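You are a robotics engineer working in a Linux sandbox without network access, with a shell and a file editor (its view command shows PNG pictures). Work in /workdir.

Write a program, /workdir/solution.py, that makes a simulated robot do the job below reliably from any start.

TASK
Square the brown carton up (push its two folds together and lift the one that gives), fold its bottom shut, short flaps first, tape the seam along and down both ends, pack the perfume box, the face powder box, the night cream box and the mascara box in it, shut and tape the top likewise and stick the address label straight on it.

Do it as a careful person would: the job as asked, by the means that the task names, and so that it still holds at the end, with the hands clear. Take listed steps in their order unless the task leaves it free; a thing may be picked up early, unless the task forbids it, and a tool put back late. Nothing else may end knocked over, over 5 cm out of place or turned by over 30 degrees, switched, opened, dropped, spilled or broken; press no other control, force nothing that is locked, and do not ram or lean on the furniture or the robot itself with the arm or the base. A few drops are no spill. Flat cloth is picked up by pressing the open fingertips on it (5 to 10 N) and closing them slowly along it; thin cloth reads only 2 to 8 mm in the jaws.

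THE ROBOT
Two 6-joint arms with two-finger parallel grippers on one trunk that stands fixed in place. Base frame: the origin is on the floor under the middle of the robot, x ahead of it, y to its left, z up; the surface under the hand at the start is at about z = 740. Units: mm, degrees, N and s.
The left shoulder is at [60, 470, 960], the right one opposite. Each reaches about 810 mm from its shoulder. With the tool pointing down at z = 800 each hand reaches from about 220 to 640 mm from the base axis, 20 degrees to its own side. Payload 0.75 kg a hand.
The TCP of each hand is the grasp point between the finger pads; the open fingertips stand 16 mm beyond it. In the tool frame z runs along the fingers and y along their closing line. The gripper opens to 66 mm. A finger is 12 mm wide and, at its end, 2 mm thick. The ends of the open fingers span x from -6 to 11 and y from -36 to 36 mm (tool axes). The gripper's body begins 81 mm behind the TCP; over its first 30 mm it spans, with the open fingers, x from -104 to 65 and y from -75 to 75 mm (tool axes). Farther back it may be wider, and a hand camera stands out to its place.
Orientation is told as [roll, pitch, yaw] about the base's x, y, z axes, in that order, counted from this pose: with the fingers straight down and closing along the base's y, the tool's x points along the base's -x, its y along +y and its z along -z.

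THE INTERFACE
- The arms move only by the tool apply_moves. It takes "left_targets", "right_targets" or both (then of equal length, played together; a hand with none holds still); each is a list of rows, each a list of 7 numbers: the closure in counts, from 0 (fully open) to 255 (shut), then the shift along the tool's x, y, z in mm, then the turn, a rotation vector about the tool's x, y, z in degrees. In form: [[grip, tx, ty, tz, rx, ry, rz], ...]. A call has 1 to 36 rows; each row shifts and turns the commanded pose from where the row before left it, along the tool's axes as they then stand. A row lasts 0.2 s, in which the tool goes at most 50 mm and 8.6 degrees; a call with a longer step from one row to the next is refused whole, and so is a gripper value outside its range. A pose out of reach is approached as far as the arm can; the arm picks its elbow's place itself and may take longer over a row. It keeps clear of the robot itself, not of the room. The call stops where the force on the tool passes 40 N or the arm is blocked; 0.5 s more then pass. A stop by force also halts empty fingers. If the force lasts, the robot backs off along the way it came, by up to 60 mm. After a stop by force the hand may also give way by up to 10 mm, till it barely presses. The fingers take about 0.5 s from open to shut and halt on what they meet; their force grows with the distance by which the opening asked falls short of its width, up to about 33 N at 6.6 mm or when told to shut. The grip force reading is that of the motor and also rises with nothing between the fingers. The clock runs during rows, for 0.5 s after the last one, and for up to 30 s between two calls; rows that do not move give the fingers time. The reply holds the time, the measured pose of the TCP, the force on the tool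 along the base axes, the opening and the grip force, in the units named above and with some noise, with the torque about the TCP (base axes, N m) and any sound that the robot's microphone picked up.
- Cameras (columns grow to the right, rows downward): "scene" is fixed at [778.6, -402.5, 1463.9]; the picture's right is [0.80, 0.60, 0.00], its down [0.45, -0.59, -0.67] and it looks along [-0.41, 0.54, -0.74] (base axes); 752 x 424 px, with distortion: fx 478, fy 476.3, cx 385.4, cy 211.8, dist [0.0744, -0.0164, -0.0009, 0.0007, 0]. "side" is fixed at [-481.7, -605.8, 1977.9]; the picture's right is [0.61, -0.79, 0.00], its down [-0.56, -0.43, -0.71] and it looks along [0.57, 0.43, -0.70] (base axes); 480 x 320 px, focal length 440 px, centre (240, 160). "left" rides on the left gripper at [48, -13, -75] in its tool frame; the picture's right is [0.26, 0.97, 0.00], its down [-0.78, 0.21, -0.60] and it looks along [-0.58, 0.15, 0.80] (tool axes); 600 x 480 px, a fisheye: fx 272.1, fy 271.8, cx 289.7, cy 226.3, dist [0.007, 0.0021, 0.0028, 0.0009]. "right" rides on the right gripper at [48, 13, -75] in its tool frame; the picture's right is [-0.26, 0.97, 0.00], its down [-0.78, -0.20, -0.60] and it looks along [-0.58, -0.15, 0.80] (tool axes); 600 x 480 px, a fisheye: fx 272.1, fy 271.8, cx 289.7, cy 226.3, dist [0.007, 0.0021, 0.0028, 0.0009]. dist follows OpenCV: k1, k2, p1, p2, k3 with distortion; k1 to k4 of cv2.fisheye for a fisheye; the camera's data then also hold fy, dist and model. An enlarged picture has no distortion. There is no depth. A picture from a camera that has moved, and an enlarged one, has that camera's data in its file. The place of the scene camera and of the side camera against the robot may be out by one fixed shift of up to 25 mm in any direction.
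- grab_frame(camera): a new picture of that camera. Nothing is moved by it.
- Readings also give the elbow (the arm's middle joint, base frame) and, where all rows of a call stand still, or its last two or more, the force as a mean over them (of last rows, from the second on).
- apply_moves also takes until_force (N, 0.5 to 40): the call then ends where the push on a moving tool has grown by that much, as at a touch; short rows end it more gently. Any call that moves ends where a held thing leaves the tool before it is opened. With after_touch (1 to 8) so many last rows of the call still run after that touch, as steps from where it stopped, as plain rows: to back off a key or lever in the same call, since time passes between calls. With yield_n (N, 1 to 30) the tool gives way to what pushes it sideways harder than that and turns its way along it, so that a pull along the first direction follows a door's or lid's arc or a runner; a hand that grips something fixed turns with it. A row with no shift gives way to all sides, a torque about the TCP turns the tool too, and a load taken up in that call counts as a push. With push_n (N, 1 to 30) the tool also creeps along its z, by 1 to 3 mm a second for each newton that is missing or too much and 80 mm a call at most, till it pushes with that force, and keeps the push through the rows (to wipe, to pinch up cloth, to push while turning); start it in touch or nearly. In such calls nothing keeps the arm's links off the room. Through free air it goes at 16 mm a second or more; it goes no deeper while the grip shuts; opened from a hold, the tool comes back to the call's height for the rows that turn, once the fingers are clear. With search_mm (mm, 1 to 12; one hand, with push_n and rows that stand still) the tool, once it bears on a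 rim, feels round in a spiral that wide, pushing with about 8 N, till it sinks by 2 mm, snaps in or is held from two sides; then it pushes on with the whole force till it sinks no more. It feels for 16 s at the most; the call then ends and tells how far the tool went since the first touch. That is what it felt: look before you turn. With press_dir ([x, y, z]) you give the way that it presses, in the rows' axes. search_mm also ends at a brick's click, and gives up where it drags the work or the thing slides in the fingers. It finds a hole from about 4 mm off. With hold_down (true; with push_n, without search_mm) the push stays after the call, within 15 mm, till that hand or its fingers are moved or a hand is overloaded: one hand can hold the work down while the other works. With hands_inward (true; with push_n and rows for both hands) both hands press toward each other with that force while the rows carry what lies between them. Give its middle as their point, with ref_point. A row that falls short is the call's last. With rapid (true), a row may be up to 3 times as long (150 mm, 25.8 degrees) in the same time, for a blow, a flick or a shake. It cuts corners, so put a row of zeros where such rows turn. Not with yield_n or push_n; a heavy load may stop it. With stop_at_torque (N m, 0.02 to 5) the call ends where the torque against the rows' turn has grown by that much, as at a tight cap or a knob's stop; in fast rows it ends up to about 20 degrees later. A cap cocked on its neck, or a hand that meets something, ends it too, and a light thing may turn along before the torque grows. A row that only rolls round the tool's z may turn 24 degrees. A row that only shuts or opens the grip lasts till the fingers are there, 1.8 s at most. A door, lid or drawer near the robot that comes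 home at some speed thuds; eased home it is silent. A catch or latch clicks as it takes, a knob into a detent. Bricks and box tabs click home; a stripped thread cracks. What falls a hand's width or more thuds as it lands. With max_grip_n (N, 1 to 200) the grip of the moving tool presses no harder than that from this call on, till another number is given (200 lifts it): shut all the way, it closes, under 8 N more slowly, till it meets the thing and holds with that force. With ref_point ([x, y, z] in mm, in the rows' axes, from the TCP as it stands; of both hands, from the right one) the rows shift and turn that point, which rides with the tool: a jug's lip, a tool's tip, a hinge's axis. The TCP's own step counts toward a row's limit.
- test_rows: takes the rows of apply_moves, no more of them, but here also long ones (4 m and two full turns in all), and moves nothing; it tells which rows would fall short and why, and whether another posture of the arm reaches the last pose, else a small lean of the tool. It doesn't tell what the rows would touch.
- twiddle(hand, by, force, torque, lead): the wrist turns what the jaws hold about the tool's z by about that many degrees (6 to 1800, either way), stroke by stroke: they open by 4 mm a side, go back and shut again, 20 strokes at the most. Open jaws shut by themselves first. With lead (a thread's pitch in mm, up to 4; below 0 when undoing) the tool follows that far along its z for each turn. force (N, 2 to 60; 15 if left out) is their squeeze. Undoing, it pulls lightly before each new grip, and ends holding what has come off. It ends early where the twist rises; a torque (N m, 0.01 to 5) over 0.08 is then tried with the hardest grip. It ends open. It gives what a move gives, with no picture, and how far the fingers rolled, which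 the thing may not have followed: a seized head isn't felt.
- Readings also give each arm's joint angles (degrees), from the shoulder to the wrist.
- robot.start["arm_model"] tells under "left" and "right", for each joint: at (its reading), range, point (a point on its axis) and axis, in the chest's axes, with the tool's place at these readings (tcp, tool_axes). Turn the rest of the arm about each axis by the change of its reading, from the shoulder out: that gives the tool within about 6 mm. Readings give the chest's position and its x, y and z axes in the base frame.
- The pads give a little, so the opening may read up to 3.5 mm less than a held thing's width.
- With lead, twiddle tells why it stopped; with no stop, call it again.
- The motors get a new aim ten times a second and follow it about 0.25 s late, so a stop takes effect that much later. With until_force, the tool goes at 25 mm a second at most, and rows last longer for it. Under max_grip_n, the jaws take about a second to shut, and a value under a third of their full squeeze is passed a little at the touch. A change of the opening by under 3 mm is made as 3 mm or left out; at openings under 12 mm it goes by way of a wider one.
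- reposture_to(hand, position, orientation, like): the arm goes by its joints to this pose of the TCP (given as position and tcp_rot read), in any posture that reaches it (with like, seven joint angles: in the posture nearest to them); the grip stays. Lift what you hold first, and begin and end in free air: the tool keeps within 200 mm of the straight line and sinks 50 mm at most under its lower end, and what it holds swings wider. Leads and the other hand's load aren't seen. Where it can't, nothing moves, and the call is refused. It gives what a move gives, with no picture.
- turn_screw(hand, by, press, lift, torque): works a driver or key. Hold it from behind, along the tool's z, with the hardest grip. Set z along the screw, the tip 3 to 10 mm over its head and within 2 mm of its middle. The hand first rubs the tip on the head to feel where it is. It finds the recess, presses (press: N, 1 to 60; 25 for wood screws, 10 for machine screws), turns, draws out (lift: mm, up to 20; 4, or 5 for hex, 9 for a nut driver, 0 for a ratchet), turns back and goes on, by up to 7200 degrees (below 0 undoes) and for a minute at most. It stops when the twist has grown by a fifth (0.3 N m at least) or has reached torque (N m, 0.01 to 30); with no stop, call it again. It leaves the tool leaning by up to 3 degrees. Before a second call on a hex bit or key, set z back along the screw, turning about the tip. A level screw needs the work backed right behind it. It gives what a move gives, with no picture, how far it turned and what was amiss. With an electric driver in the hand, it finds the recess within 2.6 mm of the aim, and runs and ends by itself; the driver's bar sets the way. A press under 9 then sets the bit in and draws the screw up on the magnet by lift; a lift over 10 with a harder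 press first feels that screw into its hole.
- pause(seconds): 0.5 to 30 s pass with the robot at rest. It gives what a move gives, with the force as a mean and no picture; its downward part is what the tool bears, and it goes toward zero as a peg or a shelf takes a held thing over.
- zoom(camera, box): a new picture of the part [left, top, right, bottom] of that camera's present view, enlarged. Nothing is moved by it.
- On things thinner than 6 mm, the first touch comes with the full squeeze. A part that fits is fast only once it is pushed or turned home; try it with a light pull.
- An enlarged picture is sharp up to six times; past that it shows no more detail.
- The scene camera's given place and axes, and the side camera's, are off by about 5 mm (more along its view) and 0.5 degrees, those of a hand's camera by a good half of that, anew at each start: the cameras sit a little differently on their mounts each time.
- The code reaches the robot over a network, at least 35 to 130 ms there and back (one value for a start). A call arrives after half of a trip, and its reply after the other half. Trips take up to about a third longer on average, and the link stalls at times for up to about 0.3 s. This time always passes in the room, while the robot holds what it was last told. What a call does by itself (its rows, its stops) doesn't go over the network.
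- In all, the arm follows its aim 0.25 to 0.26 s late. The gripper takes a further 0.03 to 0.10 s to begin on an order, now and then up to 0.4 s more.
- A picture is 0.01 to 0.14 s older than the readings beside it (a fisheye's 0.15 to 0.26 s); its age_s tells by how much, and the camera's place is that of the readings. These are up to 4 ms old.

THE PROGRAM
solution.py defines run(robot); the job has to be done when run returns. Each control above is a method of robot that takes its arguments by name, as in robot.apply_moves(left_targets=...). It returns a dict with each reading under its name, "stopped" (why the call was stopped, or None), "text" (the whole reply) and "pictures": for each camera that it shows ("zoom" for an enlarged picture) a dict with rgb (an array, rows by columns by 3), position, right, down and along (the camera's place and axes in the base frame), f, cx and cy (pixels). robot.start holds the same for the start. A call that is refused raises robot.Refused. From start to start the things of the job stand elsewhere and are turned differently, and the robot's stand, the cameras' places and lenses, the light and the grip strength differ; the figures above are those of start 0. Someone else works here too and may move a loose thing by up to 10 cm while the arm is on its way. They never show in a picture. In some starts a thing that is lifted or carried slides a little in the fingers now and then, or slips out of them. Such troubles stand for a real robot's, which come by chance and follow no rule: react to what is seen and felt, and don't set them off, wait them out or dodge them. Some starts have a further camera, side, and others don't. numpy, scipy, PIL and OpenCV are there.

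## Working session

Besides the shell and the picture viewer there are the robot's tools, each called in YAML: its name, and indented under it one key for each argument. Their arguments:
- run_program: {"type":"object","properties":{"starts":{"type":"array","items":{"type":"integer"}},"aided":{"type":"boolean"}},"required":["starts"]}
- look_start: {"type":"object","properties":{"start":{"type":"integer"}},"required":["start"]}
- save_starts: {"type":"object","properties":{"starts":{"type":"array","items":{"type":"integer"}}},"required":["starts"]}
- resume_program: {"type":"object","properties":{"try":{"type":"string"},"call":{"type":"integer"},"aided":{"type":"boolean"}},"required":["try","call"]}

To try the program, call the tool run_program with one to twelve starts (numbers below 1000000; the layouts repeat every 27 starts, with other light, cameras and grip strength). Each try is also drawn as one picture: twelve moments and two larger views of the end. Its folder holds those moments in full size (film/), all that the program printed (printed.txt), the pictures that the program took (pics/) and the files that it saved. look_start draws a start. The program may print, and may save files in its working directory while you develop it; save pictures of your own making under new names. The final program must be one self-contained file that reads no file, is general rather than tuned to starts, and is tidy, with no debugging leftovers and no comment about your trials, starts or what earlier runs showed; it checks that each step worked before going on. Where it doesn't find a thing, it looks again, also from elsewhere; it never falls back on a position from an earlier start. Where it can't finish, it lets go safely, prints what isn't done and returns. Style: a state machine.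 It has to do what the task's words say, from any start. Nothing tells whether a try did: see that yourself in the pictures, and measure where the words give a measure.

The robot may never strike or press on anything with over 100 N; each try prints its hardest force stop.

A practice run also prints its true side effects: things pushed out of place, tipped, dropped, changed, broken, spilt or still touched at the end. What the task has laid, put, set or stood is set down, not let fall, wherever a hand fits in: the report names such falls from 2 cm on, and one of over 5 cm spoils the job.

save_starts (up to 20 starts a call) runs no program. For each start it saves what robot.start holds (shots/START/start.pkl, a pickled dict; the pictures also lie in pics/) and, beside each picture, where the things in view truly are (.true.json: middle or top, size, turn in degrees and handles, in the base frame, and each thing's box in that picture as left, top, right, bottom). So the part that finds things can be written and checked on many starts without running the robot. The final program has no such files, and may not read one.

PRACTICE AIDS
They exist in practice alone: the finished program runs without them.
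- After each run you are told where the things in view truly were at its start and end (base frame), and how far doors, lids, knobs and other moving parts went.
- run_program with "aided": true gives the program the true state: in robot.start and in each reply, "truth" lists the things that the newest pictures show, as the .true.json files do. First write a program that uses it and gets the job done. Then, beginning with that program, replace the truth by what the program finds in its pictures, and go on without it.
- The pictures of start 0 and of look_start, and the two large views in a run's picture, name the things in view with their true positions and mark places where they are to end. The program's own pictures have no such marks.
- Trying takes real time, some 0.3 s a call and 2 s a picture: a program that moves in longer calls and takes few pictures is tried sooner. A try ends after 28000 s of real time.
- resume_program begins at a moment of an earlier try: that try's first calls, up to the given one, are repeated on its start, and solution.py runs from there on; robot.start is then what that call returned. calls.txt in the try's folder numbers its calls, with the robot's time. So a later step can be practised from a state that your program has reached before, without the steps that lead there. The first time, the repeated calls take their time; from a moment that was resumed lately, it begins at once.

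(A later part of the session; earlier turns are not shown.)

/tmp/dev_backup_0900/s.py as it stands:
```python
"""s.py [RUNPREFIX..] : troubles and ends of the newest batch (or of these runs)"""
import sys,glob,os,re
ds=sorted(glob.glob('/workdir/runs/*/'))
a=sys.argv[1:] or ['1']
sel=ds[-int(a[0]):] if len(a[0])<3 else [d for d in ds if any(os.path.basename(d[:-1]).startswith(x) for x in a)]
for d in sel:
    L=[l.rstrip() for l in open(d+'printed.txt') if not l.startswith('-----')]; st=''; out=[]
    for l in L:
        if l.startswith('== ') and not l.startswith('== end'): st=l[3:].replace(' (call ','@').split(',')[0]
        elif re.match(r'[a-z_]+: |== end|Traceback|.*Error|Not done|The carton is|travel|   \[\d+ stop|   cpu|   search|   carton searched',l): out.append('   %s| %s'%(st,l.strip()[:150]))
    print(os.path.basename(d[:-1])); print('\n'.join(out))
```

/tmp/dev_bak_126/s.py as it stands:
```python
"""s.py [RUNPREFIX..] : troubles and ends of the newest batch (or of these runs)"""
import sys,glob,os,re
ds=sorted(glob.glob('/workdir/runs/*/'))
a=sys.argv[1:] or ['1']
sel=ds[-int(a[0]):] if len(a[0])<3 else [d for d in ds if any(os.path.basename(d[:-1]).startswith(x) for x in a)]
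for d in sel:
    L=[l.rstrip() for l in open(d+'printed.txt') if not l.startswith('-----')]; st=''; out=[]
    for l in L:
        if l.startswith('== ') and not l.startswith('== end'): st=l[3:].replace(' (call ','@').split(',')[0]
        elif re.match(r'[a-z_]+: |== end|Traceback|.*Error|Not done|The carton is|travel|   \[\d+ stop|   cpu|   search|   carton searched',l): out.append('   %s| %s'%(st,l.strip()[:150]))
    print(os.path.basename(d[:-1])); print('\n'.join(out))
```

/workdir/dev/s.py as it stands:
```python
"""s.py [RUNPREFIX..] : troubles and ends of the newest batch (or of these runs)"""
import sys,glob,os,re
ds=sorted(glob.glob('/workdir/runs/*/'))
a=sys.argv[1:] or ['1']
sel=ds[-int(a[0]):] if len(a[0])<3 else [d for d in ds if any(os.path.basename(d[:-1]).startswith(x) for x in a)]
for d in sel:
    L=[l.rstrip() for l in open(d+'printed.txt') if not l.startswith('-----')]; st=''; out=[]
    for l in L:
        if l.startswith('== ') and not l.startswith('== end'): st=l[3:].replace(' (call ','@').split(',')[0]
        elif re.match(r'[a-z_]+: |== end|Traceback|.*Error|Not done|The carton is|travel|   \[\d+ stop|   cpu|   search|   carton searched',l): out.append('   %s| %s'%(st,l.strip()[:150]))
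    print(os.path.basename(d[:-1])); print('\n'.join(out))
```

run_program:
  starts: [157,149,135,154,161,160,173,167]
  aided: true

```text
start 157: the program ran to its end; ended at 2071 s after 1209 calls; force stops 0; side effects: none; picture: runs/128_start157/film.png
truly, at the start (base frame, mm): perfume box middle [343.0, 409.0, 757.0], turned -82.0 degrees; brown carton inside top [465.0, 205.0, 813.0], turned -90.0 degrees; face powder box middle [443.0, -122.0, 752.0], turned -146.0 degrees; night cream box middle [466.0, 399.0, 758.0], turned -39.0 degrees; mascara box middle [336.0, -88.0, 751.0], turned 108.0 degrees; address label middle [542.0, -140.0, 815.0], turned -110.0 degrees; brown carton back bottom flap middle [422.0, 66.0, 751.0], turned to 0.0 degrees (shut 90.0, open 0.0); brown carton back wall middle [504.0, 65.0, 751.0], turned to 178.0 degrees (shut 90.0, open 0.0); brown carton left bottom flap middle [427.0, 236.0, 748.0], turned to 0.0 degrees (shut 90.0, open 0.0); purple sponge pack middle [355.0, -310.0, 785.0], turned -90.0 degrees; brown carton left wall middle [505.0, 235.0, 748.0], turned to 2.0 degrees (shut 90.0, open 0.0); brown carton front bottom flap middle [423.0, 205.0, 742.0], turned to 0.0 degrees (shut 90.0, open 0.0); label feeder middle [601.0, -161.0, 777.0], turned -110.0 degrees; brown carton back top flap middle [585.0, 64.0, 751.0], turned to 0.0 degrees (shut 90.0, open 0.0); pink sponge pack middle [455.0, -310.0, 785.0], turned -90.0 degrees; brown carton left top flap middle [582.0, 235.0, 748.0], turned to 0.0 degrees (shut 90.0, open 0.0)
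truly, at the end (base frame, mm): brown carton middle [364.0, 168.0, 787.0], turned 23.0 degrees; address label middle [406.0, 70.0, 835.0], turned -67.0 degrees; hook rack sign middle [395.0, -525.0, 766.0], turned -90.0 degrees; red tape gun middle [445.0, 539.0, 769.0], turned 5.0 degrees; notched bar middle [330.0, -525.0, 749.0], turned -90.0 degrees; purple sponge pack middle [355.0, -310.0, 785.0], turned -90.0 degrees; pink sponge pack middle [455.0, -310.0, 785.0], turned -90.0 degrees; hook rack base middle [515.0, -525.0, 751.0], turned -90.0 degrees; orange sponge pack middle [555.0, -310.0, 785.0], turned -90.0 degrees; saddle hook middle [406.0, -725.0, 771.0], turned -90.0 degrees
truly, parts that move: brown carton back bottom flap turns from 90 (shut) to 0 (open) degrees: 0 at the start, -2.1 to 90.3 on the way, 90 at the end; brown carton back wall turns from 90 (shut) to 0 (open) degrees: 178 at the start, 45 to 178 on the way, 90.4 at the end; brown carton left bottom flap turns from 90 (shut) to 0 (open) degrees: 0 at the start, 0 to 92.4 on the way, 89.7 at the end; brown carton left wall turns from 90 (shut) to 0 (open) degrees: 2 at the start, 2 to 135 on the way, 89.6 at the end; brown carton front bottom flap turns from 90 (shut) to 0 (open) degrees: 0 at the start, -1.5 to 90.3 on the way, 90 at the end; brown carton back top flap turns from 90 (shut) to 0 (open) degrees: 0 at the start, -83.8 to 90.3 on the way, 90.2 at the end; brown carton left top flap turns from 90 (shut) to 0 (open) degrees: 0 at the start, -1.3 to 102 on the way, 89.8 at the end; brown carton front top flap turns from 90 (shut) to 0 (open) degrees: 0 at the start, -85.2 to 90.3 on the way, 90.1 at the end
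. 53. 14. 84. 63.] 167
== press_label (call 1163, 1999 s)
== check_label (call 1191, 2033 s)
   label on lid [-3.  -0.6  0.2] 0.71
  L end w 6.0 ('in tool', array([ 76.6, 539.9, 286.2]), 'on carton', array([ -1.2, -29.2,  47.6]), 'yaw -89.8', 'tilt', 0, [60.0, 40.0, 0.0], [835.0, 835.0]) dev [-1. -0.  2.] [3.7 0.  2. ] snap
== finish (call 1208, 2070 s)
== end at done (call 1209, 2071 s) 0 to do
---------------------------------------------------------------------------------------------------------------------------------------------------------------------------------------------------------------------------------------------------------------------------------------------------------------------------------------------------------------------------------------------------------------------------------------------------------------------------------------------------------------------------------------------------------------------------------------------------------------------------------------------------------------------------------------------------------------------------------------------------------------------------------------------------------------------------------------------------------------------------------------------------------------------------------------------------------------------------------------------------------------------------------------------------------------------------------------------------------------------------------------------------------------------------------------------------------------------------------------------------------------------------------------------------------------------------------------------------------------------------------------------------------------------------------------------------------------------------------------------------------------------------------------------------------------------------------------------------------------------------------------------------------------------------------------------------------------------------------------------------------------------------------------------------------------------------------------------------------------------------------------------------------------------------------------------------------------------------------------------------------------------------------------------------------------------------------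---------------------------------------------------------------------------------------------------

start 149: the program ran to its end; ended at 1963 s after 1183 calls; force stops 0; side effects: none; picture: runs/128_start149/film.png
truly, at the start (base frame, mm): brown carton middle [461.0, 154.0, 742.0], turned -92.0 degrees; perfume box middle [368.0, 316.0, 757.0], turned 109.0 degrees; brown carton inside top [421.0, 155.0, 813.0], turned -92.0 degrees; face powder box middle [327.0, -143.0, 752.0], turned 36.0 degrees; night cream box middle [483.0, 352.0, 758.0], turned -146.0 degrees; mascara box middle [469.0, -139.0, 751.0], turned 75.0 degrees; address label middle [564.0, -217.0, 815.0], turned -115.0 degrees; brown carton back bottom flap middle [376.0, 17.0, 751.0], turned to 0.0 degrees (shut 90.0, open 0.0); brown carton right bottom flap middle [379.0, -14.0, 744.0], turned to -0.0 degrees (shut 90.0, open 0.0); red tape gun middle [450.0, 506.0, 769.0], turned 0.0 degrees; brown carton back wall middle [457.0, 14.0, 751.0], turned to 178.0 degrees (shut 90.0, open 0.0); brown carton right wall middle [456.0, -16.0, 744.0], turned to 2.0 degrees (shut 90.0, open 0.0); brown carton left bottom flap middle [384.0, 186.0, 748.0], turned to 0.0 degrees (shut 90.0, open 0.0); brown carton left wall middle [462.0, 184.0, 748.0], turned to 2.0 degrees (shut 90.0, open 0.0); brown carton left top flap middle [539.0, 182.0, 748.0], turned to 0.0 degrees (shut 90.0, open 0.0); brown carton front bottom flap middle [379.0, 156.0, 742.0], turned to 0.0 degrees (shut 90.0, open 0.0)
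truly, at the end (base frame, mm): brown carton middle [349.0, 139.0, 787.0], turned 21.0 degrees; address label middle [387.0, 39.0, 835.0], turned -68.0 degrees; purple sponge pack middle [355.0, -360.0, 785.0], turned -90.0 degrees; hook rack sign middle [395.0, -575.0, 766.0], turned -90.0 degrees; red tape gun middle [454.0, 508.0, 769.0], turned 5.0 degrees; pink sponge pack middle [455.0, -360.0, 785.0], turned -90.0 degrees; notched bar middle [330.0, -575.0, 749.0], turned -90.0 degrees; orange sponge pack middle [555.0, -360.0, 785.0], turned -90.0 degrees; hook rack base middle [515.0, -575.0, 751.0], turned -90.0 degrees
truly, parts that move: brown carton back bottom flap turns from 90 (shut) to 0 (open) degrees: 0 at the start, -1.5 to 90.3 on the way, 90 at the end; brown carton right bottom flap turns from 90 (shut) to 0 (open) degrees: -0 at the start, -0.6 to 98.2 on the way, 89.7 at the end; brown carton back wall turns from 90 (shut) to 0 (open) degrees: 178 at the start, 45 to 178 on the way, 90.4 at the end; brown carton right wall turns from 90 (shut) to 0 (open) degrees: 2 at the start, 2 to 135 on the way, 89.6 at the end; brown carton left bottom flap turns from 90 (shut) to 0 (open) degrees: 0 at the start, 0 to 93.5 on the way, 89.7 at the end; brown carton left wall turns from 90 (shut) to 0 (open) degrees: 2 at the start, 2 to 135 on the way, 89.6 at the end; brown carton left top flap turns from 90 (shut) to 0 (open) degrees: 0 at the start, 0 to 92.4 on the way, 89.8 at the end; brown carton front bottom flap turns from 90 (shut) to 0 (open) degrees: 0 at the start, -1.5 to 90.3 on the way, 90 at the end
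3. 14. 84. 65.] 169
== press_label (call 1134, 1896 s)
== check_label (call 1166, 1933 s)
   label on lid [-0.6 -1.2  1.3] 0.99
  L end w 6.6 ('in tool', array([ 89.2, 507.3, 278.4]), 'on carton', array([  2.3, -38.4,  47.6]), 'yaw -89.2', 'tilt', 0, [60.0, 40.0, 0.0], [835.0, 835.0]) dev [-2.  1. -0.] [ 0.4 -1.3 -2.9] snap
== finish (call 1182, 1962 s)
== end at done (call 1183, 1963 s) 0 to do
---------------------------------------------------------------------------------------------------------------------------------------------------------------------------------------------------------------------------------------------------------------------------------------------------------------------------------------------------------------------------------------------------------------------------------------------------------------------------------------------------------------------------------------------------------------------------------------------------------------------------------------------------------------------------------------------------------------------------------------------------------------------------------------------------------------------------------------------------------------------------------------------------------------------------------------------------------------------------------------------------------------------------------------------------------------------------------------------------------------------------------------------------------------------------------------------------------------------------------------------------------------------------------------------------------------------------------------------------------------------------------------------------------------------------------------------------------------------------------------------------------------------------------------------------------------------------------------------------------------------------------------------------------------------------------------------------------------------------------------------------------------------------------------------------------------------------------------------------------------------------------------------------------------------------------------------------------------------------------------------------------------------------------------------------------------------------------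---------------------------------------------------------------------------------------------------

start 135: the program ran to its end; ended at 2090 s after 1183 calls; force stops 0; side effects: none; picture: runs/128_start135/film.png
truly, at the start (base frame, mm): brown carton middle [388.0, 127.0, 742.0], turned -95.0 degrees; perfume box middle [365.0, 334.0, 757.0], turned -5.0 degrees; brown carton inside top [348.0, 131.0, 813.0], turned -95.0 degrees; face powder box middle [420.0, -209.0, 752.0], turned 90.0 degrees; night cream box middle [508.0, 308.0, 758.0], turned 117.0 degrees; mascara box middle [332.0, -163.0, 751.0], turned 119.0 degrees; address label middle [498.0, -158.0, 815.0], turned -84.0 degrees; brown carton back bottom flap middle [294.0, -4.0, 751.0], turned to 0.0 degrees (shut 90.0, open 0.0); brown carton right bottom flap middle [295.0, -35.0, 744.0], turned to -0.0 degrees (shut 90.0, open 0.0); brown carton back wall middle [375.0, -12.0, 751.0], turned to 178.0 degrees (shut 90.0, open 0.0); brown carton right wall middle [372.0, -42.0, 744.0], turned to 2.0 degrees (shut 90.0, open 0.0); red tape gun middle [455.0, 498.0, 769.0], turned -5.0 degrees; brown carton right top flap middle [449.0, -49.0, 744.0], turned to -0.0 degrees (shut 90.0, open 0.0); brown carton back top flap middle [456.0, -20.0, 751.0], turned to 0.0 degrees (shut 90.0, open 0.0); brown carton front bottom flap middle [307.0, 135.0, 742.0], turned to 0.0 degrees (shut 90.0, open 0.0); brown carton left bottom flap middle [313.0, 165.0, 748.0], turned to 0.0 degrees (shut 90.0, open 0.0)
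truly, at the end (base frame, mm): brown carton middle [372.0, 168.0, 787.0], turned 23.0 degrees; address label middle [415.0, 68.0, 835.0], turned -65.0 degrees; red tape gun middle [453.0, 487.0, 769.0], turned -1.0 degrees; purple sponge pack middle [355.0, -360.0, 785.0], turned -90.0 degrees; pink sponge pack middle [455.0, -360.0, 785.0], turned -90.0 degrees; hook rack sign middle [395.0, -575.0, 766.0], turned -90.0 degrees; notched bar middle [330.0, -575.0, 749.0], turned -90.0 degrees; orange sponge pack middle [555.0, -360.0, 785.0], turned -90.0 degrees; hook rack base middle [515.0, -575.0, 751.0], turned -90.0 degrees; brown carton front top flap middle [387.0, 135.0, 833.0], turned to 90.1 degrees (shut 90.0, open 0.0)
truly, parts that move: brown carton back bottom flap turns from 90 (shut) to 0 (open) degrees: 0 at the start, -1.8 to 90.3 on the way, 90 at the end; brown carton right bottom flap turns from 90 (shut) to 0 (open) degrees: -0 at the start, -0 to 98.5 on the way, 89.7 at the end; brown carton back wall turns from 90 (shut) to 0 (open) degrees: 178 at the start, 45 to 178 on the way, 90.2 at the end; brown carton right wall turns from 90 (shut) to 0 (open) degrees: 2 at the start, 2 to 135 on the way, 89.8 at the end; brown carton right top flap turns from 90 (shut) to 0 (open) degrees: -0 at the start, -0.9 to 93.9 on the way, 89.9 at the end; brown carton back top flap turns from 90 (shut) to 0 (open) degrees: 0 at the start, -80.4 to 90.3 on the way, 90.2 at the end; brown carton front bottom flap turns from 90 (shut) to 0 (open) degrees: 0 at the start, -1.5 to 90.3 on the way, 90 at the end; brown carton left bottom flap turns from 90 (shut) to 0 (open) degrees: 0 at the start, 0 to 93.8 on the way, 89.7 at the end
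. 53. 14. 84. 63.] 161
== press_label (call 1136, 2018 s)
== check_label (call 1166, 2055 s)
   label on lid [-1.1 -1.6  1.1] 0.99
  L end w 6.2 ('in tool', array([ 63.3, 534.3, 291.9]), 'on carton', array([  3.8, -36.2,  47.6]), 'yaw -88.7', 'tilt', 0, [60.0, 40.0, 0.0], [835.0, 836.0]) dev [-1.  2.  1.] [2.5 0.4 0.4] snap
== finish (call 1182, 2089 s)
== end at done (call 1183, 2090 s) 0 to do
---------------------------------------------------------------------------------------------------------------------------------------------------------------------------------------------------------------------------------------------------------------------------------------------------------------------------------------------------------------------------------------------------------------------------------------------------------------------------------------------------------------------------------------------------------------------------------------------------------------------------------------------------------------------------------------------------------------------------------------------------------------------------------------------------------------------------------------------------------------------------------------------------------------------------------------------------------------------------------------------------------------------------------------------------------------------------------------------------------------------------------------------------------------------------------------------------------------------------------------------------------------------------------------------------------------------------------------------------------------------------------------------------------------------------------------------------------------------------------------------------------------------------------------------------------------------------------------------------------------------------------------------------------------------------------------------------------------------------------------------------------------------------------------------------------------------------------------------------------------------------------------------------------------------------------------------------------------------------------------------------------------------------------------------------------------------------------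---------------------------------------------------------------------------------------------------

start 154: the program ran to its end; ended at 2133 s after 1293 calls; force stops 0; side effects: none; picture: runs/128_start154/film.png
truly, at the start (base frame, mm): perfume box middle [350.0, 81.0, 757.0], turned 0.0 degrees; brown carton inside top [501.0, 188.0, 813.0], turned -102.0 degrees; face powder box middle [435.0, -183.0, 752.0], turned 112.0 degrees; night cream box middle [386.0, 364.0, 758.0], turned -80.0 degrees; mascara box middle [648.0, -277.0, 751.0], turned -37.0 degrees; address label middle [594.0, -160.0, 815.0], turned -76.0 degrees; brown carton left bottom flap middle [471.0, 225.0, 748.0], turned to 0.0 degrees (shut 90.0, open 0.0); brown carton front bottom flap middle [461.0, 197.0, 742.0], turned to 0.0 degrees (shut 90.0, open 0.0); hook rack sign middle [445.0, -575.0, 766.0], turned -90.0 degrees; notched bar middle [380.0, -575.0, 749.0], turned -90.0 degrees; saddle hook middle [456.0, -775.0, 771.0], turned -90.0 degrees; brown carton left wall middle [547.0, 209.0, 748.0], turned to 2.0 degrees (shut 90.0, open 0.0); saddle hook middle [456.0, -820.0, 771.0], turned -90.0 degrees; hook holder middle [478.0, -820.0, 760.0], turned -90.0 degrees; saddle hook middle [456.0, -865.0, 771.0], turned -90.0 degrees; brown carton back bottom flap middle [431.0, 60.0, 751.0], turned to 0.0 degrees (shut 90.0, open 0.0)
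truly, at the end (base frame, mm): brown carton middle [368.0, 175.0, 787.0], turned 22.0 degrees; address label middle [406.0, 73.0, 835.0], turned -68.0 degrees; purple sponge pack middle [405.0, -360.0, 785.0], turned -90.0 degrees; hook rack sign middle [445.0, -575.0, 766.0], turned -90.0 degrees; pink sponge pack middle [505.0, -360.0, 785.0], turned -90.0 degrees; notched bar middle [380.0, -575.0, 749.0], turned -90.0 degrees; red tape gun middle [570.0, 488.0, 769.0], turned 7.0 degrees; orange sponge pack middle [605.0, -360.0, 785.0], turned -90.0 degrees; hook rack base middle [565.0, -575.0, 751.0], turned -90.0 degrees; brown carton front top flap middle [381.0, 142.0, 833.0], turned to 90.1 degrees (shut 90.0, open 0.0)
truly, parts that move: brown carton left bottom flap turns from 90 (shut) to 0 (open) degrees: 0 at the start, 0 to 91.7 on the way, 89.7 at the end; brown carton front bottom flap turns from 90 (shut) to 0 (open) degrees: 0 at the start, -1.5 to 90.3 on the way, 90 at the end; brown carton left wall turns from 90 (shut) to 0 (open) degrees: 2 at the start, 2 to 135 on the way, 89.4 at the end; brown carton back bottom flap turns from 90 (shut) to 0 (open) degrees: 0 at the start, -1.5 to 90.3 on the way, 90 at the end; brown carton left top flap turns from 90 (shut) to 0 (open) degrees: 0 at the start, -2.9 to 99.9 on the way, 89.9 at the end; brown carton front top flap turns from 90 (shut) to 0 (open) degrees: 0 at the start, -82.3 to 90.3 on the way, 90.1 at the end; brown carton right bottom flap turns from 90 (shut) to 0 (open) degrees: -0 at the start, -2.2 to 97.9 on the way, 89.7 at the end; brown carton back wall turns from 90 (shut) to 0 (open) degrees: 178 at the start, 45 to 178 on the way, 90.6 at the end
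173
== press_label (call 1248, 2062 s)
== check_label (call 1273, 2091 s)
   route right 256
   label on lid [-1.5 -2.1  0.1] 0.99
  L end w 6.1 ('in tool', array([ 78.2, 539.2, 286.9]), 'on carton', array([ -5.2, -32.5,  47.6]), 'yaw -89.6', 'tilt', 0, [60.0, 40.0, 0.0], [835.0, 835.0]) dev [0. 2. 1.] [ 3.2 -0.1  2.8] snap
== finish (call 1292, 2132 s)
== end at done (call 1293, 2133 s) 0 to do
---------------------------------------------------------------------------------------------------------------------------------------------------------------------------------------------------------------------------------------------------------------------------------------------------------------------------------------------------------------------------------------------------------------------------------------------------------------------------------------------------------------------------------------------------------------------------------------------------------------------------------------------------------------------------------------------------------------------------------------------------------------------------------------------------------------------------------------------------------------------------------------------------------------------------------------------------------------------------------------------------------------------------------------------------------------------------------------------------------------------------------------------------------------------------------------------------------------------------------------------------------------------------------------------------------------------------------------------------------------------------------------------------------------------------------------------------------------------------------------------------------------------------------------------------------------------------------------------------------------------------------------------------------------------------------------------------------------------------------------------------------------------------------------------------------------------------------------------------------------------------------------------------------------------------------------------------------------------------------------------------------------------------------------------------------------------------------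---------------------------------------------------------------------------------------------------

start 161: the program ran to its end; ended at 1978 s after 1194 calls; force stops 0; side effects: none; picture: runs/128_start161/film.png
truly, at the start (base frame, mm): perfume box middle [461.0, 262.0, 757.0], turned -96.0 degrees; brown carton inside top [413.0, 66.0, 813.0], turned -83.0 degrees; face powder box middle [498.0, -229.0, 752.0], turned 112.0 degrees; night cream box middle [604.0, 256.0, 758.0], turned 77.0 degrees; mascara box middle [531.0, -327.0, 751.0], turned 47.0 degrees; address label middle [684.0, -270.0, 815.0], turned -99.0 degrees; brown carton left bottom flap middle [372.0, 91.0, 748.0], turned to 0.0 degrees (shut 90.0, open 0.0); brown carton left wall middle [449.0, 100.0, 748.0], turned to 2.0 degrees (shut 90.0, open 0.0); brown carton front bottom flap middle [372.0, 61.0, 742.0], turned to 0.0 degrees (shut 90.0, open 0.0); brown carton left top flap middle [526.0, 109.0, 748.0], turned to 0.0 degrees (shut 90.0, open 0.0); brown carton front top flap middle [534.0, 80.0, 742.0], turned to 0.0 degrees (shut 90.0, open 0.0); brown carton back bottom flap middle [388.0, -78.0, 751.0], turned to 0.0 degrees (shut 90.0, open 0.0); brown carton right bottom flap middle [395.0, -107.0, 744.0], turned to -0.0 degrees (shut 90.0, open 0.0); brown carton back wall middle [469.0, -69.0, 751.0], turned to 178.0 degrees (shut 90.0, open 0.0); brown carton right wall middle [472.0, -99.0, 744.0], turned to 2.0 degrees (shut 90.0, open 0.0); brown carton back top flap middle [550.0, -59.0, 751.0], turned to 0.0 degrees (shut 90.0, open 0.0)
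truly, at the end (base frame, mm): brown carton middle [402.0, 149.0, 787.0], turned 26.0 degrees; brown carton inside top [434.0, 85.0, 748.0], turned 26.0 degrees; address label middle [451.0, 52.0, 835.0], turned -64.0 degrees; purple sponge pack middle [455.0, -410.0, 785.0], turned -90.0 degrees; pink sponge pack middle [555.0, -410.0, 785.0], turned -90.0 degrees; hook rack sign middle [495.0, -625.0, 766.0], turned -90.0 degrees; notched bar middle [430.0, -625.0, 749.0], turned -90.0 degrees
truly, parts that move: brown carton left bottom flap turns from 90 (shut) to 0 (open) degrees: 0 at the start, 0 to 92.5 on the way, 89.7 at the end; brown carton left wall turns from 90 (shut) to 0 (open) degrees: 2 at the start, 2 to 135 on the way, 88.9 at the end; brown carton front bottom flap turns from 90 (shut) to 0 (open) degrees: 0 at the start, -1.5 to 90.3 on the way, 90 at the end; brown carton left top flap turns from 90 (shut) to 0 (open) degrees: 0 at the start, 0 to 103 on the way, 89.9 at the end; brown carton front top flap turns from 90 (shut) to 0 (open) degrees: 0 at the start, -84.2 to 90.3 on the way, 90.1 at the end; brown carton back bottom flap turns from 90 (shut) to 0 (open) degrees: 0 at the start, -1.5 to 90.3 on the way, 90 at the end; brown carton right bottom flap turns from 90 (shut) to 0 (open) degrees: -0 at the start, -0.1 to 99.1 on the way, 89.7 at the end; brown carton back wall turns from 90 (shut) to 0 (open) degrees: 178 at the start, 45 to 178 on the way, 91.1 at the end
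0. 55. 42. 15. 85. 80.] 156
== press_label (call 1149, 1911 s)
== check_label (call 1176, 1944 s)
   label on lid [-0.6 -1.4 -0.7] 0.99
  L end w 6.2 ('in tool', array([ 33.8, 520.2, 302.5]), 'on carton', array([  5. , -36.2,  47.6]), 'yaw -90.3', 'tilt', 0, [60.0, 40.0, 0.0], [835.0, 835.0]) dev [-1.  1.  3.] [3.3 0.  1.6]
== finish (call 1193, 1977 s)
== end at done (call 1194, 1978 s) 0 to do
---------------------------------------------------------------------------------------------------------------------------------------------------------------------------------------------------------------------------------------------------------------------------------------------------------------------------------------------------------------------------------------------------------------------------------------------------------------------------------------------------------------------------------------------------------------------------------------------------------------------------------------------------------------------------------------------------------------------------------------------------------------------------------------------------------------------------------------------------------------------------------------------------------------------------------------------------------------------------------------------------------------------------------------------------------------------------------------------------------------------------------------------------------------------------------------------------------------------------------------------------------------------------------------------------------------------------------------------------------------------------------------------------------------------------------------------------------------------------------------------------------------------------------------------------------------------------------------------------------------------------------------------------------------------------------------------------------------------------------------------------------------------------------------------------------------------------------------------------------------------------------------------------------------------------------------------------------------------------------------------------------------------------------------------------------------------------------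---------------------------------------------------------------------------------------------------

start 160: the program ran to its end; ended at 2067 s after 1202 calls; force stops 0; side effects: none; picture: runs/128_start160/film.png
truly, at the start (base frame, mm): perfume box middle [305.0, 270.0, 757.0], turned -90.0 degrees; brown carton inside top [355.0, 105.0, 813.0], turned -90.0 degrees; face powder box middle [548.0, -7.0, 752.0], turned 174.0 degrees; night cream box middle [411.0, 296.0, 758.0], turned 25.0 degrees; mascara box middle [359.0, -289.0, 751.0], turned -42.0 degrees; address label middle [513.0, -240.0, 815.0], turned -90.0 degrees; brown carton back bottom flap middle [314.0, -35.0, 751.0], turned to 0.0 degrees (shut 90.0, open 0.0); brown carton back wall middle [395.0, -35.0, 751.0], turned to 178.0 degrees (shut 90.0, open 0.0); brown carton left wall middle [395.0, 135.0, 748.0], turned to 2.0 degrees (shut 90.0, open 0.0); brown carton left bottom flap middle [318.0, 135.0, 748.0], turned to 0.0 degrees (shut 90.0, open 0.0); brown carton left top flap middle [472.0, 135.0, 748.0], turned to 0.0 degrees (shut 90.0, open 0.0); brown carton back top flap middle [476.0, -35.0, 751.0], turned to 0.0 degrees (shut 90.0, open 0.0); brown carton front bottom flap middle [314.0, 105.0, 742.0], turned to 0.0 degrees (shut 90.0, open 0.0); brown carton front top flap middle [476.0, 105.0, 742.0], turned to 0.0 degrees (shut 90.0, open 0.0); red tape gun middle [424.0, 410.0, 769.0], turned 0.0 degrees; label feeder middle [576.0, -240.0, 777.0], turned -90.0 degrees
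truly, at the end (base frame, mm): brown carton middle [354.0, 168.0, 787.0], turned 25.0 degrees; address label middle [399.0, 68.0, 835.0], turned -66.0 degrees; pink sponge pack middle [405.0, -410.0, 785.0], turned -90.0 degrees; purple sponge pack middle [305.0, -410.0, 785.0], turned -90.0 degrees; red tape gun middle [419.0, 413.0, 769.0], turned 3.0 degrees; orange sponge pack middle [505.0, -410.0, 785.0], turned -90.0 degrees; hook rack sign middle [345.0, -625.0, 766.0], turned -90.0 degrees; hook rack base middle [465.0, -625.0, 751.0], turned -90.0 degrees; notched bar middle [280.0, -625.0, 749.0], turned -90.0 degrees; brown carton front top flap middle [369.0, 136.0, 833.0], turned to 90.1 degrees (shut 90.0, open 0.0)
truly, parts that move: brown carton back bottom flap turns from 90 (shut) to 0 (open) degrees: 0 at the start, -1.5 to 90.3 on the way, 90 at the end; brown carton back wall turns from 90 (shut) to 0 (open) degrees: 178 at the start, 45 to 178 on the way, 90.3 at the end; brown carton left wall turns from 90 (shut) to 0 (open) degrees: 2 at the start, 2 to 135 on the way, 89.7 at the end; brown carton left bottom flap turns from 90 (shut) to 0 (open) degrees: 0 at the start, 0 to 94.5 on the way, 89.7 at the end; brown carton left top flap turns from 90 (shut) to 0 (open) degrees: 0 at the start, 0 to 97.2 on the way, 89.8 at the end; brown carton back top flap turns from 90 (shut) to 0 (open) degrees: 0 at the start, -85 to 90.3 on the way, 90.2 at the end; brown carton front bottom flap turns from 90 (shut) to 0 (open) degrees: 0 at the start, -1.5 to 90.3 on the way, 90 at the end; brown carton front top flap turns from 90 (shut) to 0 (open) degrees: 0 at the start, -85.2 to 90.3 on the way, 90.1 at the end
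47. 58. 14. 82. 64.] 145
== press_label (call 1153, 1993 s)
== check_label (call 1183, 2029 s)
   label on lid [-1.2 -2.3 -0.2] 0.99
  L end w 6.1 ('in tool', array([ 83.4, 537.3, 281.2]), 'on carton', array([ -3.8, -35.5,  47.6]), 'yaw -90.0', 'tilt', 0, [60.0, 40.0, 0.0], [835.0, 835.0]) dev [-0.  1.  1.] [ 0.8  0.6 -1.2]
== finish (call 1201, 2066 s)
== end at done (call 1202, 2067 s) 0 to do
---------------------------------------------------------------------------------------------------------------------------------------------------------------------------------------------------------------------------------------------------------------------------------------------------------------------------------------------------------------------------------------------------------------------------------------------------------------------------------------------------------------------------------------------------------------------------------------------------------------------------------------------------------------------------------------------------------------------------------------------------------------------------------------------------------------------------------------------------------------------------------------------------------------------------------------------------------------------------------------------------------------------------------------------------------------------------------------------------------------------------------------------------------------------------------------------------------------------------------------------------------------------------------------------------------------------------------------------------------------------------------------------------------------------------------------------------------------------------------------------------------------------------------------------------------------------------------------------------------------------------------------------------------------------------------------------------------------------------------------------------------------------------------------------------------------------------------------------------------------------------------------------------------------------------------------------------------------------------------------------------------------------------------------------------------------------------------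---------------------------------------------------------------------------------------------------

start 173: the program ran to its end; ended at 1313 s after 725 calls; force stops 0; side effects: pc carton front top is still touched; pc carton left top is still touched; picture: runs/128_start173/film.png
truly, at the start (base frame, mm): perfume box middle [342.0, 295.0, 757.0], turned 98.0 degrees; brown carton inside top [341.0, 67.0, 813.0], turned -69.0 degrees; face powder box middle [348.0, -249.0, 752.0], turned -32.0 degrees; night cream box middle [442.0, 302.0, 758.0], turned -68.0 degrees; mascara box middle [474.0, -225.0, 751.0], turned -97.0 degrees; address label middle [552.0, -228.0, 815.0], turned -81.0 degrees; brown carton back bottom flap middle [352.0, -79.0, 751.0], turned to 0.0 degrees (shut 90.0, open 0.0); brown carton right bottom flap middle [367.0, -105.0, 744.0], turned to -0.0 degrees (shut 90.0, open 0.0); brown carton back wall middle [428.0, -49.0, 751.0], turned to 178.0 degrees (shut 90.0, open 0.0); brown carton right wall middle [439.0, -78.0, 744.0], turned to 2.0 degrees (shut 90.0, open 0.0); brown carton left bottom flap middle [294.0, 81.0, 748.0], turned to 0.0 degrees (shut 90.0, open 0.0); brown carton front bottom flap middle [302.0, 52.0, 742.0], turned to 0.0 degrees (shut 90.0, open 0.0); brown carton left wall middle [367.0, 109.0, 748.0], turned to 2.0 degrees (shut 90.0, open 0.0); purple sponge pack middle [355.0, -360.0, 785.0], turned -90.0 degrees; brown carton back top flap middle [504.0, -20.0, 751.0], turned to 0.0 degrees (shut 90.0, open 0.0); brown carton right top flap middle [511.0, -50.0, 744.0], turned to -0.0 degrees (shut 90.0, open 0.0)
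truly, at the end (base frame, mm): brown carton middle [471.0, 157.0, 788.0], turned 20.0 degrees; perfume box middle [342.0, 295.0, 757.0], turned 98.0 degrees; brown carton inside top [495.0, 89.0, 748.0], turned 20.0 degrees; face powder box middle [332.0, 377.0, 752.0], turned 72.0 degrees; night cream box middle [322.0, 512.0, 758.0], turned 10.0 degrees; mascara box middle [438.0, 347.0, 751.0], turned 112.0 degrees; address label middle [552.0, -228.0, 815.0], turned -81.0 degrees; brown carton left top flap middle [402.0, 56.0, 866.0], turned to 3.6 degrees (shut 90.0, open 0.0); brown carton front top flap middle [471.0, 157.0, 869.0], turned to -0.3 degrees (shut 90.0, open 0.0); brown carton left wall middle [400.0, 55.0, 789.0], turned to 89.5 degrees (shut 90.0, open 0.0); brown carton back top flap middle [521.0, 23.0, 869.0], turned to 0.6 degrees (shut 90.0, open 0.0); brown carton left bottom flap middle [433.0, 67.0, 747.0], turned to 89.7 degrees (shut 90.0, open 0.0); brown carton front bottom flap middle [483.0, 123.0, 742.0], turned to 90.1 degrees (shut 90.0, open 0.0); brown carton back wall middle [520.0, 22.0, 788.0], turned to 90.5 degrees (shut 90.0, open 0.0); brown carton right top flap middle [592.0, 124.0, 865.0], turned to -0.0 degrees (shut 90.0, open 0.0); brown carton back bottom flap middle [508.0, 55.0, 742.0], turned to 90.1 degrees (shut 90.0, open 0.0)
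truly, parts that move: brown carton back bottom flap turns from 90 (shut) to 0 (open) degrees: 0 at the start, -1.5 to 90.3 on the way, 90.1 at the end; brown carton right bottom flap turns from 90 (shut) to 0 (open) degrees: -0 at the start, -0.8 to 97.7 on the way, 89.8 at the end; brown carton back wall turns from 90 (shut) to 0 (open) degrees: 178 at the start, 45 to 178 on the way, 90.5 at the end; brown carton right wall turns from 90 (shut) to 0 (open) degrees: 2 at the start, 2 to 135 on the way, 89.5 at the end; brown carton left bottom flap turns from 90 (shut) to 0 (open) degrees: 0 at the start, 0 to 92.8 on the way, 89.7 at the end; brown carton front bottom flap turns from 90 (shut) to 0 (open) degrees: 0 at the start, -1.5 to 90.3 on the way, 90.1 at the end; brown carton left wall turns from 90 (shut) to 0 (open) degrees: 2 at the start, 2 to 135 on the way, 89.5 at the end; brown carton back top flap turns from 90 (shut) to 0 (open) degrees: 0 at the start, -0.7 to 2.6 on the way, 0.6 at the end
r left 0 [ 82.  18. 102. -47.  74. 116.] [ 32.  47.  61.  35. 101.  53.] 64
   flap 2.5
   flap 2.5
  R upright moved [138.  -8.   1.] [ 0.  0. -2.] bt=1 ft=0 lt=4 lw=90 rt=0 l [ 2. -4. 18.] F[-4.  5. 18.] w2.2
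set_upright: the right arm has no posture for its way
  T  [496.  89. 788.] hd 19.9 up 1.00 bb=90 bt=1 bw=90 fb=90 ft=0 lb=90 lt=4 lw=90 rt=0
== end at back_off (call 725, 1312 s) 6 to do
------------------------------------------------------------------------------------------------------------------------------------------------------------------------------------------------------------------------------------------------------------------------------------------------------------------------------------------------------------------------------------------------------------------------------------------------------------------------------------------------------------------------------------------------------------------------------------------------------------------------------------------------------------------------------------------------------------------------------------------------------------------------------------------------------------------------------------------------------------------------------------------------------------------------------------------------------------------------------------------------------------------------------------------------------------------------------------------------------------------------------------------------------------------------------------------------------------------------------------------------------------------------------------------------------------------------------------------------------------------------------------------------------------------------------------------------------------------------------------------------------------------------------------------------------------------------------------------------------------------------------------------------------------------------------------------------------------------------------------------------------------------------------------------------------------------------------------------------------------------------------------------------------------------------------------------------------------------------------------------------------------------------------------------------------------------------------------------------------------------------------------------------------------------------------------

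start 167: the program ran to its end; ended at 2548 s after 1553 calls; force stops 0; side effects: none; picture: runs/128_start167/film.png
truly, at the start (base frame, mm): brown carton middle [338.0, 12.0, 742.0], turned -67.0 degrees; perfume box middle [298.0, 293.0, 757.0], turned 179.0 degrees; brown carton inside top [301.0, -4.0, 813.0], turned -67.0 degrees; face powder box middle [318.0, -303.0, 752.0], turned 164.0 degrees; night cream box middle [384.0, 250.0, 758.0], turned 120.0 degrees; mascara box middle [550.0, 5.0, 751.0], turned -106.0 degrees; address label middle [456.0, -315.0, 815.0], turned -64.0 degrees; brown carton back wall middle [391.0, -118.0, 751.0], turned to 178.0 degrees (shut 90.0, open 0.0); brown carton back bottom flap middle [316.0, -149.0, 751.0], turned to 0.0 degrees (shut 90.0, open 0.0); brown carton back top flap middle [467.0, -86.0, 751.0], turned to 0.0 degrees (shut 90.0, open 0.0); label feeder middle [513.0, -287.0, 777.0], turned -64.0 degrees; brown carton left wall middle [326.0, 39.0, 748.0], turned to 2.0 degrees (shut 90.0, open 0.0); brown carton left top flap middle [398.0, 69.0, 748.0], turned to 0.0 degrees (shut 90.0, open 0.0); brown carton front top flap middle [413.0, 43.0, 742.0], turned to 0.0 degrees (shut 90.0, open 0.0); brown carton left bottom flap middle [255.0, 10.0, 748.0], turned to 0.0 degrees (shut 90.0, open 0.0); brown carton front bottom flap middle [263.0, -20.0, 742.0], turned to 0.0 degrees (shut 90.0, open 0.0)
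truly, at the end (base frame, mm): brown carton middle [343.0, 192.0, 787.0], turned 33.0 degrees; address label middle [401.0, 103.0, 835.0], turned -58.0 degrees; pink sponge pack middle [405.0, -410.0, 785.0], turned -90.0 degrees; purple sponge pack middle [305.0, -410.0, 785.0], turned -90.0 degrees; red tape gun middle [459.0, 447.0, 769.0], turned 7.0 degrees; orange sponge pack middle [505.0, -410.0, 785.0], turned -90.0 degrees; hook rack sign middle [345.0, -625.0, 766.0], turned -90.0 degrees; label feeder middle [513.0, -287.0, 777.0], turned -65.0 degrees; hook rack base middle [465.0, -625.0, 751.0], turned -90.0 degrees; notched bar middle [280.0, -625.0, 749.0], turned -90.0 degrees; brown carton front top flap middle [363.0, 162.0, 833.0], turned to 90.1 degrees (shut 90.0, open 0.0); brown carton right top flap middle [438.0, 168.0, 829.0], turned to 89.8 degrees (shut 90.0, open 0.0)
truly, parts that move: brown carton back wall turns from 90 (shut) to 0 (open) degrees: 178 at the start, 45 to 178 on the way, 90.3 at the end; brown carton back bottom flap turns from 90 (shut) to 0 (open) degrees: 0 at the start, -1.5 to 90.3 on the way, 90 at the end; brown carton back top flap turns from 90 (shut) to 0 (open) degrees: 0 at the start, -80.9 to 90.3 on the way, 90.1 at the end; brown carton left wall turns from 90 (shut) to 0 (open) degrees: 2 at the start, 2 to 135 on the way, 89.7 at the end; brown carton left top flap turns from 90 (shut) to 0 (open) degrees: 0 at the start, 0 to 99.1 on the way, 89.8 at the end; brown carton front top flap turns from 90 (shut) to 0 (open) degrees: 0 at the start, -85.8 to 90.3 on the way, 90.1 at the end; brown carton left bottom flap turns from 90 (shut) to 0 (open) degrees: 0 at the start, -0.1 to 95.4 on the way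, 89.7 at the end; brown carton front bottom flap turns from 90 (shut) to 0 (open) degrees: 0 at the start, -1.5 to 90.3 on the way, 90 at the end
0. 40. 70. 15. 74. 68.] 146
== press_label (call 1501, 2474 s)
== check_label (call 1533, 2510 s)
   label on lid [-2.1  0.4 -0.1] 0.91
  L end w 6.2 ('in tool', array([ 80.3, 575.4, 279.1]), 'on carton', array([  2. , -32.3,  47.6]), 'yaw -90.8', 'tilt', 0, [60.0, 40.0, 0.0], [835.0, 835.0]) dev [-1. -0.  2.] [3.7 0.6 2.4]
== finish (call 1552, 2547 s)
== end at done (call 1553, 2548 s) 1 to do
------------------------------------------------------------------------------------------------------------------------------------------------------------------------------------------------------------------------------------------------------------------------------------------------------------------------------------------------------------------------------------------------------------------------------------------------------------------------------------------------------------------------------------------------------------------------------------------------------------------------------------------------------------------------------------------------------------------------------------------------------------------------------------------------------------------------------------------------------------------------------------------------------------------------------------------------------------------------------------------------------------------------------------------------------------------------------------------------------------------------------------------------------------------------------------------------------------------------------------------------------------------------------------------------------------------------------------------------------------------------------------------------------------------------------------------------------------------------------------------------------------------------------------------------------------------------------------------------------------------------------------------------------------------------------------------------------------------------------------------------------------------------------------------------------------------------------------------------------------------------------------------------------------------------------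------------------------------------------------------------------------------------------------------------------------------------------------------------------------------------------------------------------------------------------------------
```

```bash
cd /workdir; python3 dev/s.py 128; wc -l dev/*.py
```

```text
128_start135
   find_things@85| cpu 17
   finish@1182| == end at done (call 1183, 2090 s) 0 to do
128_start149
   find_things@87| cpu 17
   finish@1182| == end at done (call 1183, 1963 s) 0 to do
128_start154
   find_things@85| cpu 16
   clear@106| clear: the face powder box is not in the right hand
   search_box@121| search face powder box [ 373. -119.   22.] 0.94 [ 378. -132.   17.] 0.35 [ 381. -112.   41.] 0.24 [ 377. -124.   97.] 0.51
   search_box@164| search mascara box [ 534. -245.   52.] 0.39 [ 534. -246.   53.] 0.40 [0. 0. 0.] 0.00 [0. 0. 0.] 0.00
   search_box@164| search mascara box [ 533. -245.   53.] 0.90 [ 533. -245.   53.] 0.88 [ 535. -244.   87.] 0.20 [ 535. -244.   86.] 0.20
   finish@1292| == end at done (call 1293, 2133 s) 0 to do
128_start157
   find_things@85| cpu 17
   finish@1208| == end at done (call 1209, 2071 s) 0 to do
128_start160
   find_things@87| cpu 17
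   search_box@128| search face powder box [555. -43.  85.] 0.98 [540. -42.  84.] 0.40 [542. -43.  89.] 0.78 [542. -60.  -2.] 0.61
   finish@1201| == end at done (call 1202, 2067 s) 0 to do
128_start161
   clear@180| [197 stop: stopped in row 3 (left hand): the held thing left the tool; the comman]
   clear@180| clear: stopped in row 3 (left hand): the held thing left the tool; the commanded pose is now the measured one
   search_box@203| search mascara box [578. 330. 165.] 0.92 [577. 330. 167.] 0.91 [715. 207.  67.] 0.18 [714. 210.  66.] 0.15
   finish@1193| == end at done (call 1194, 1978 s) 0 to do
128_start167
   find_things@85| cpu 23
   clear@101| clear: the night cream box is not in the left hand
   search_box@115| search night cream box [340. 285.  28.] 0.98 [334. 283. 117.] 0.50 [0. 0. 0.] 0.00 [0. 0. 0.] 0.00
   check_tape@1068| check_tape: the tape does not run all the way
   run_tape@1194| cpu 17
   check_tape@1272| check_tape: the tape does not run all the way
   run_tape@1400| [1410 stop: stopped in row 4 (left hand): the arm was blocked; the commanded pose ]
   run_tape@1400| run_tape: stopped in row 4 (left hand): the arm was blocked; the commanded pose is now the measured one
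   finish@1552| == end at done (call 1553, 2548 s) 1 to do
128_start173
   find_things@86| cpu 19
   set_upright@602| set_upright: the right arm has no posture for its way
   set_upright@644| set_upright: the flap is not in the left hand
   set_upright@671| set_upright: the flap is not in the left hand
   set_upright@698| set_upright: the right arm has no posture for its way
   set_upright@698| == end at back_off (call 725, 1312 s) 6 to do
    32 dev/c2.py
    48 dev/cal1.py
    33 dev/cal2.py
    17 dev/cal3.py
    32 dev/calib.py
    62 dev/cam_old.py
    36 dev/cands.py
   426 dev/core.py
   362 dev/core_old.py
    12 dev/cv.py
   152 dev/dbg.py
     7 dev/ed.py
    16 dev/geo.py
   196 dev/harness.py
    24 dev/layouts.py
    82 dev/lib0.py
    12 dev/m.py
    40 dev/mock.py
    13 dev/mockjob.py
     8 dev/off.py
    19 dev/offjob.py
    33 dev/ol.py
    18 dev/ov.py
    26 dev/p_1cam.py
   196 dev/p_2room.py
   241 dev/p_3see.py
   288 dev/p_4scout.py
   328 dev/p_5ways.py
   207 dev/p_5yplan.py
   995 dev/p_6job.py
    19 dev/pack1.py
     6 dev/plans.py
     9 dev/pv.py
    11 dev/s.py
    11 dev/snap.py
    24 dev/stubs.py
    22 dev/study1.py
     9 dev/sv.py
    10 dev/t.py
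  4082 total
```

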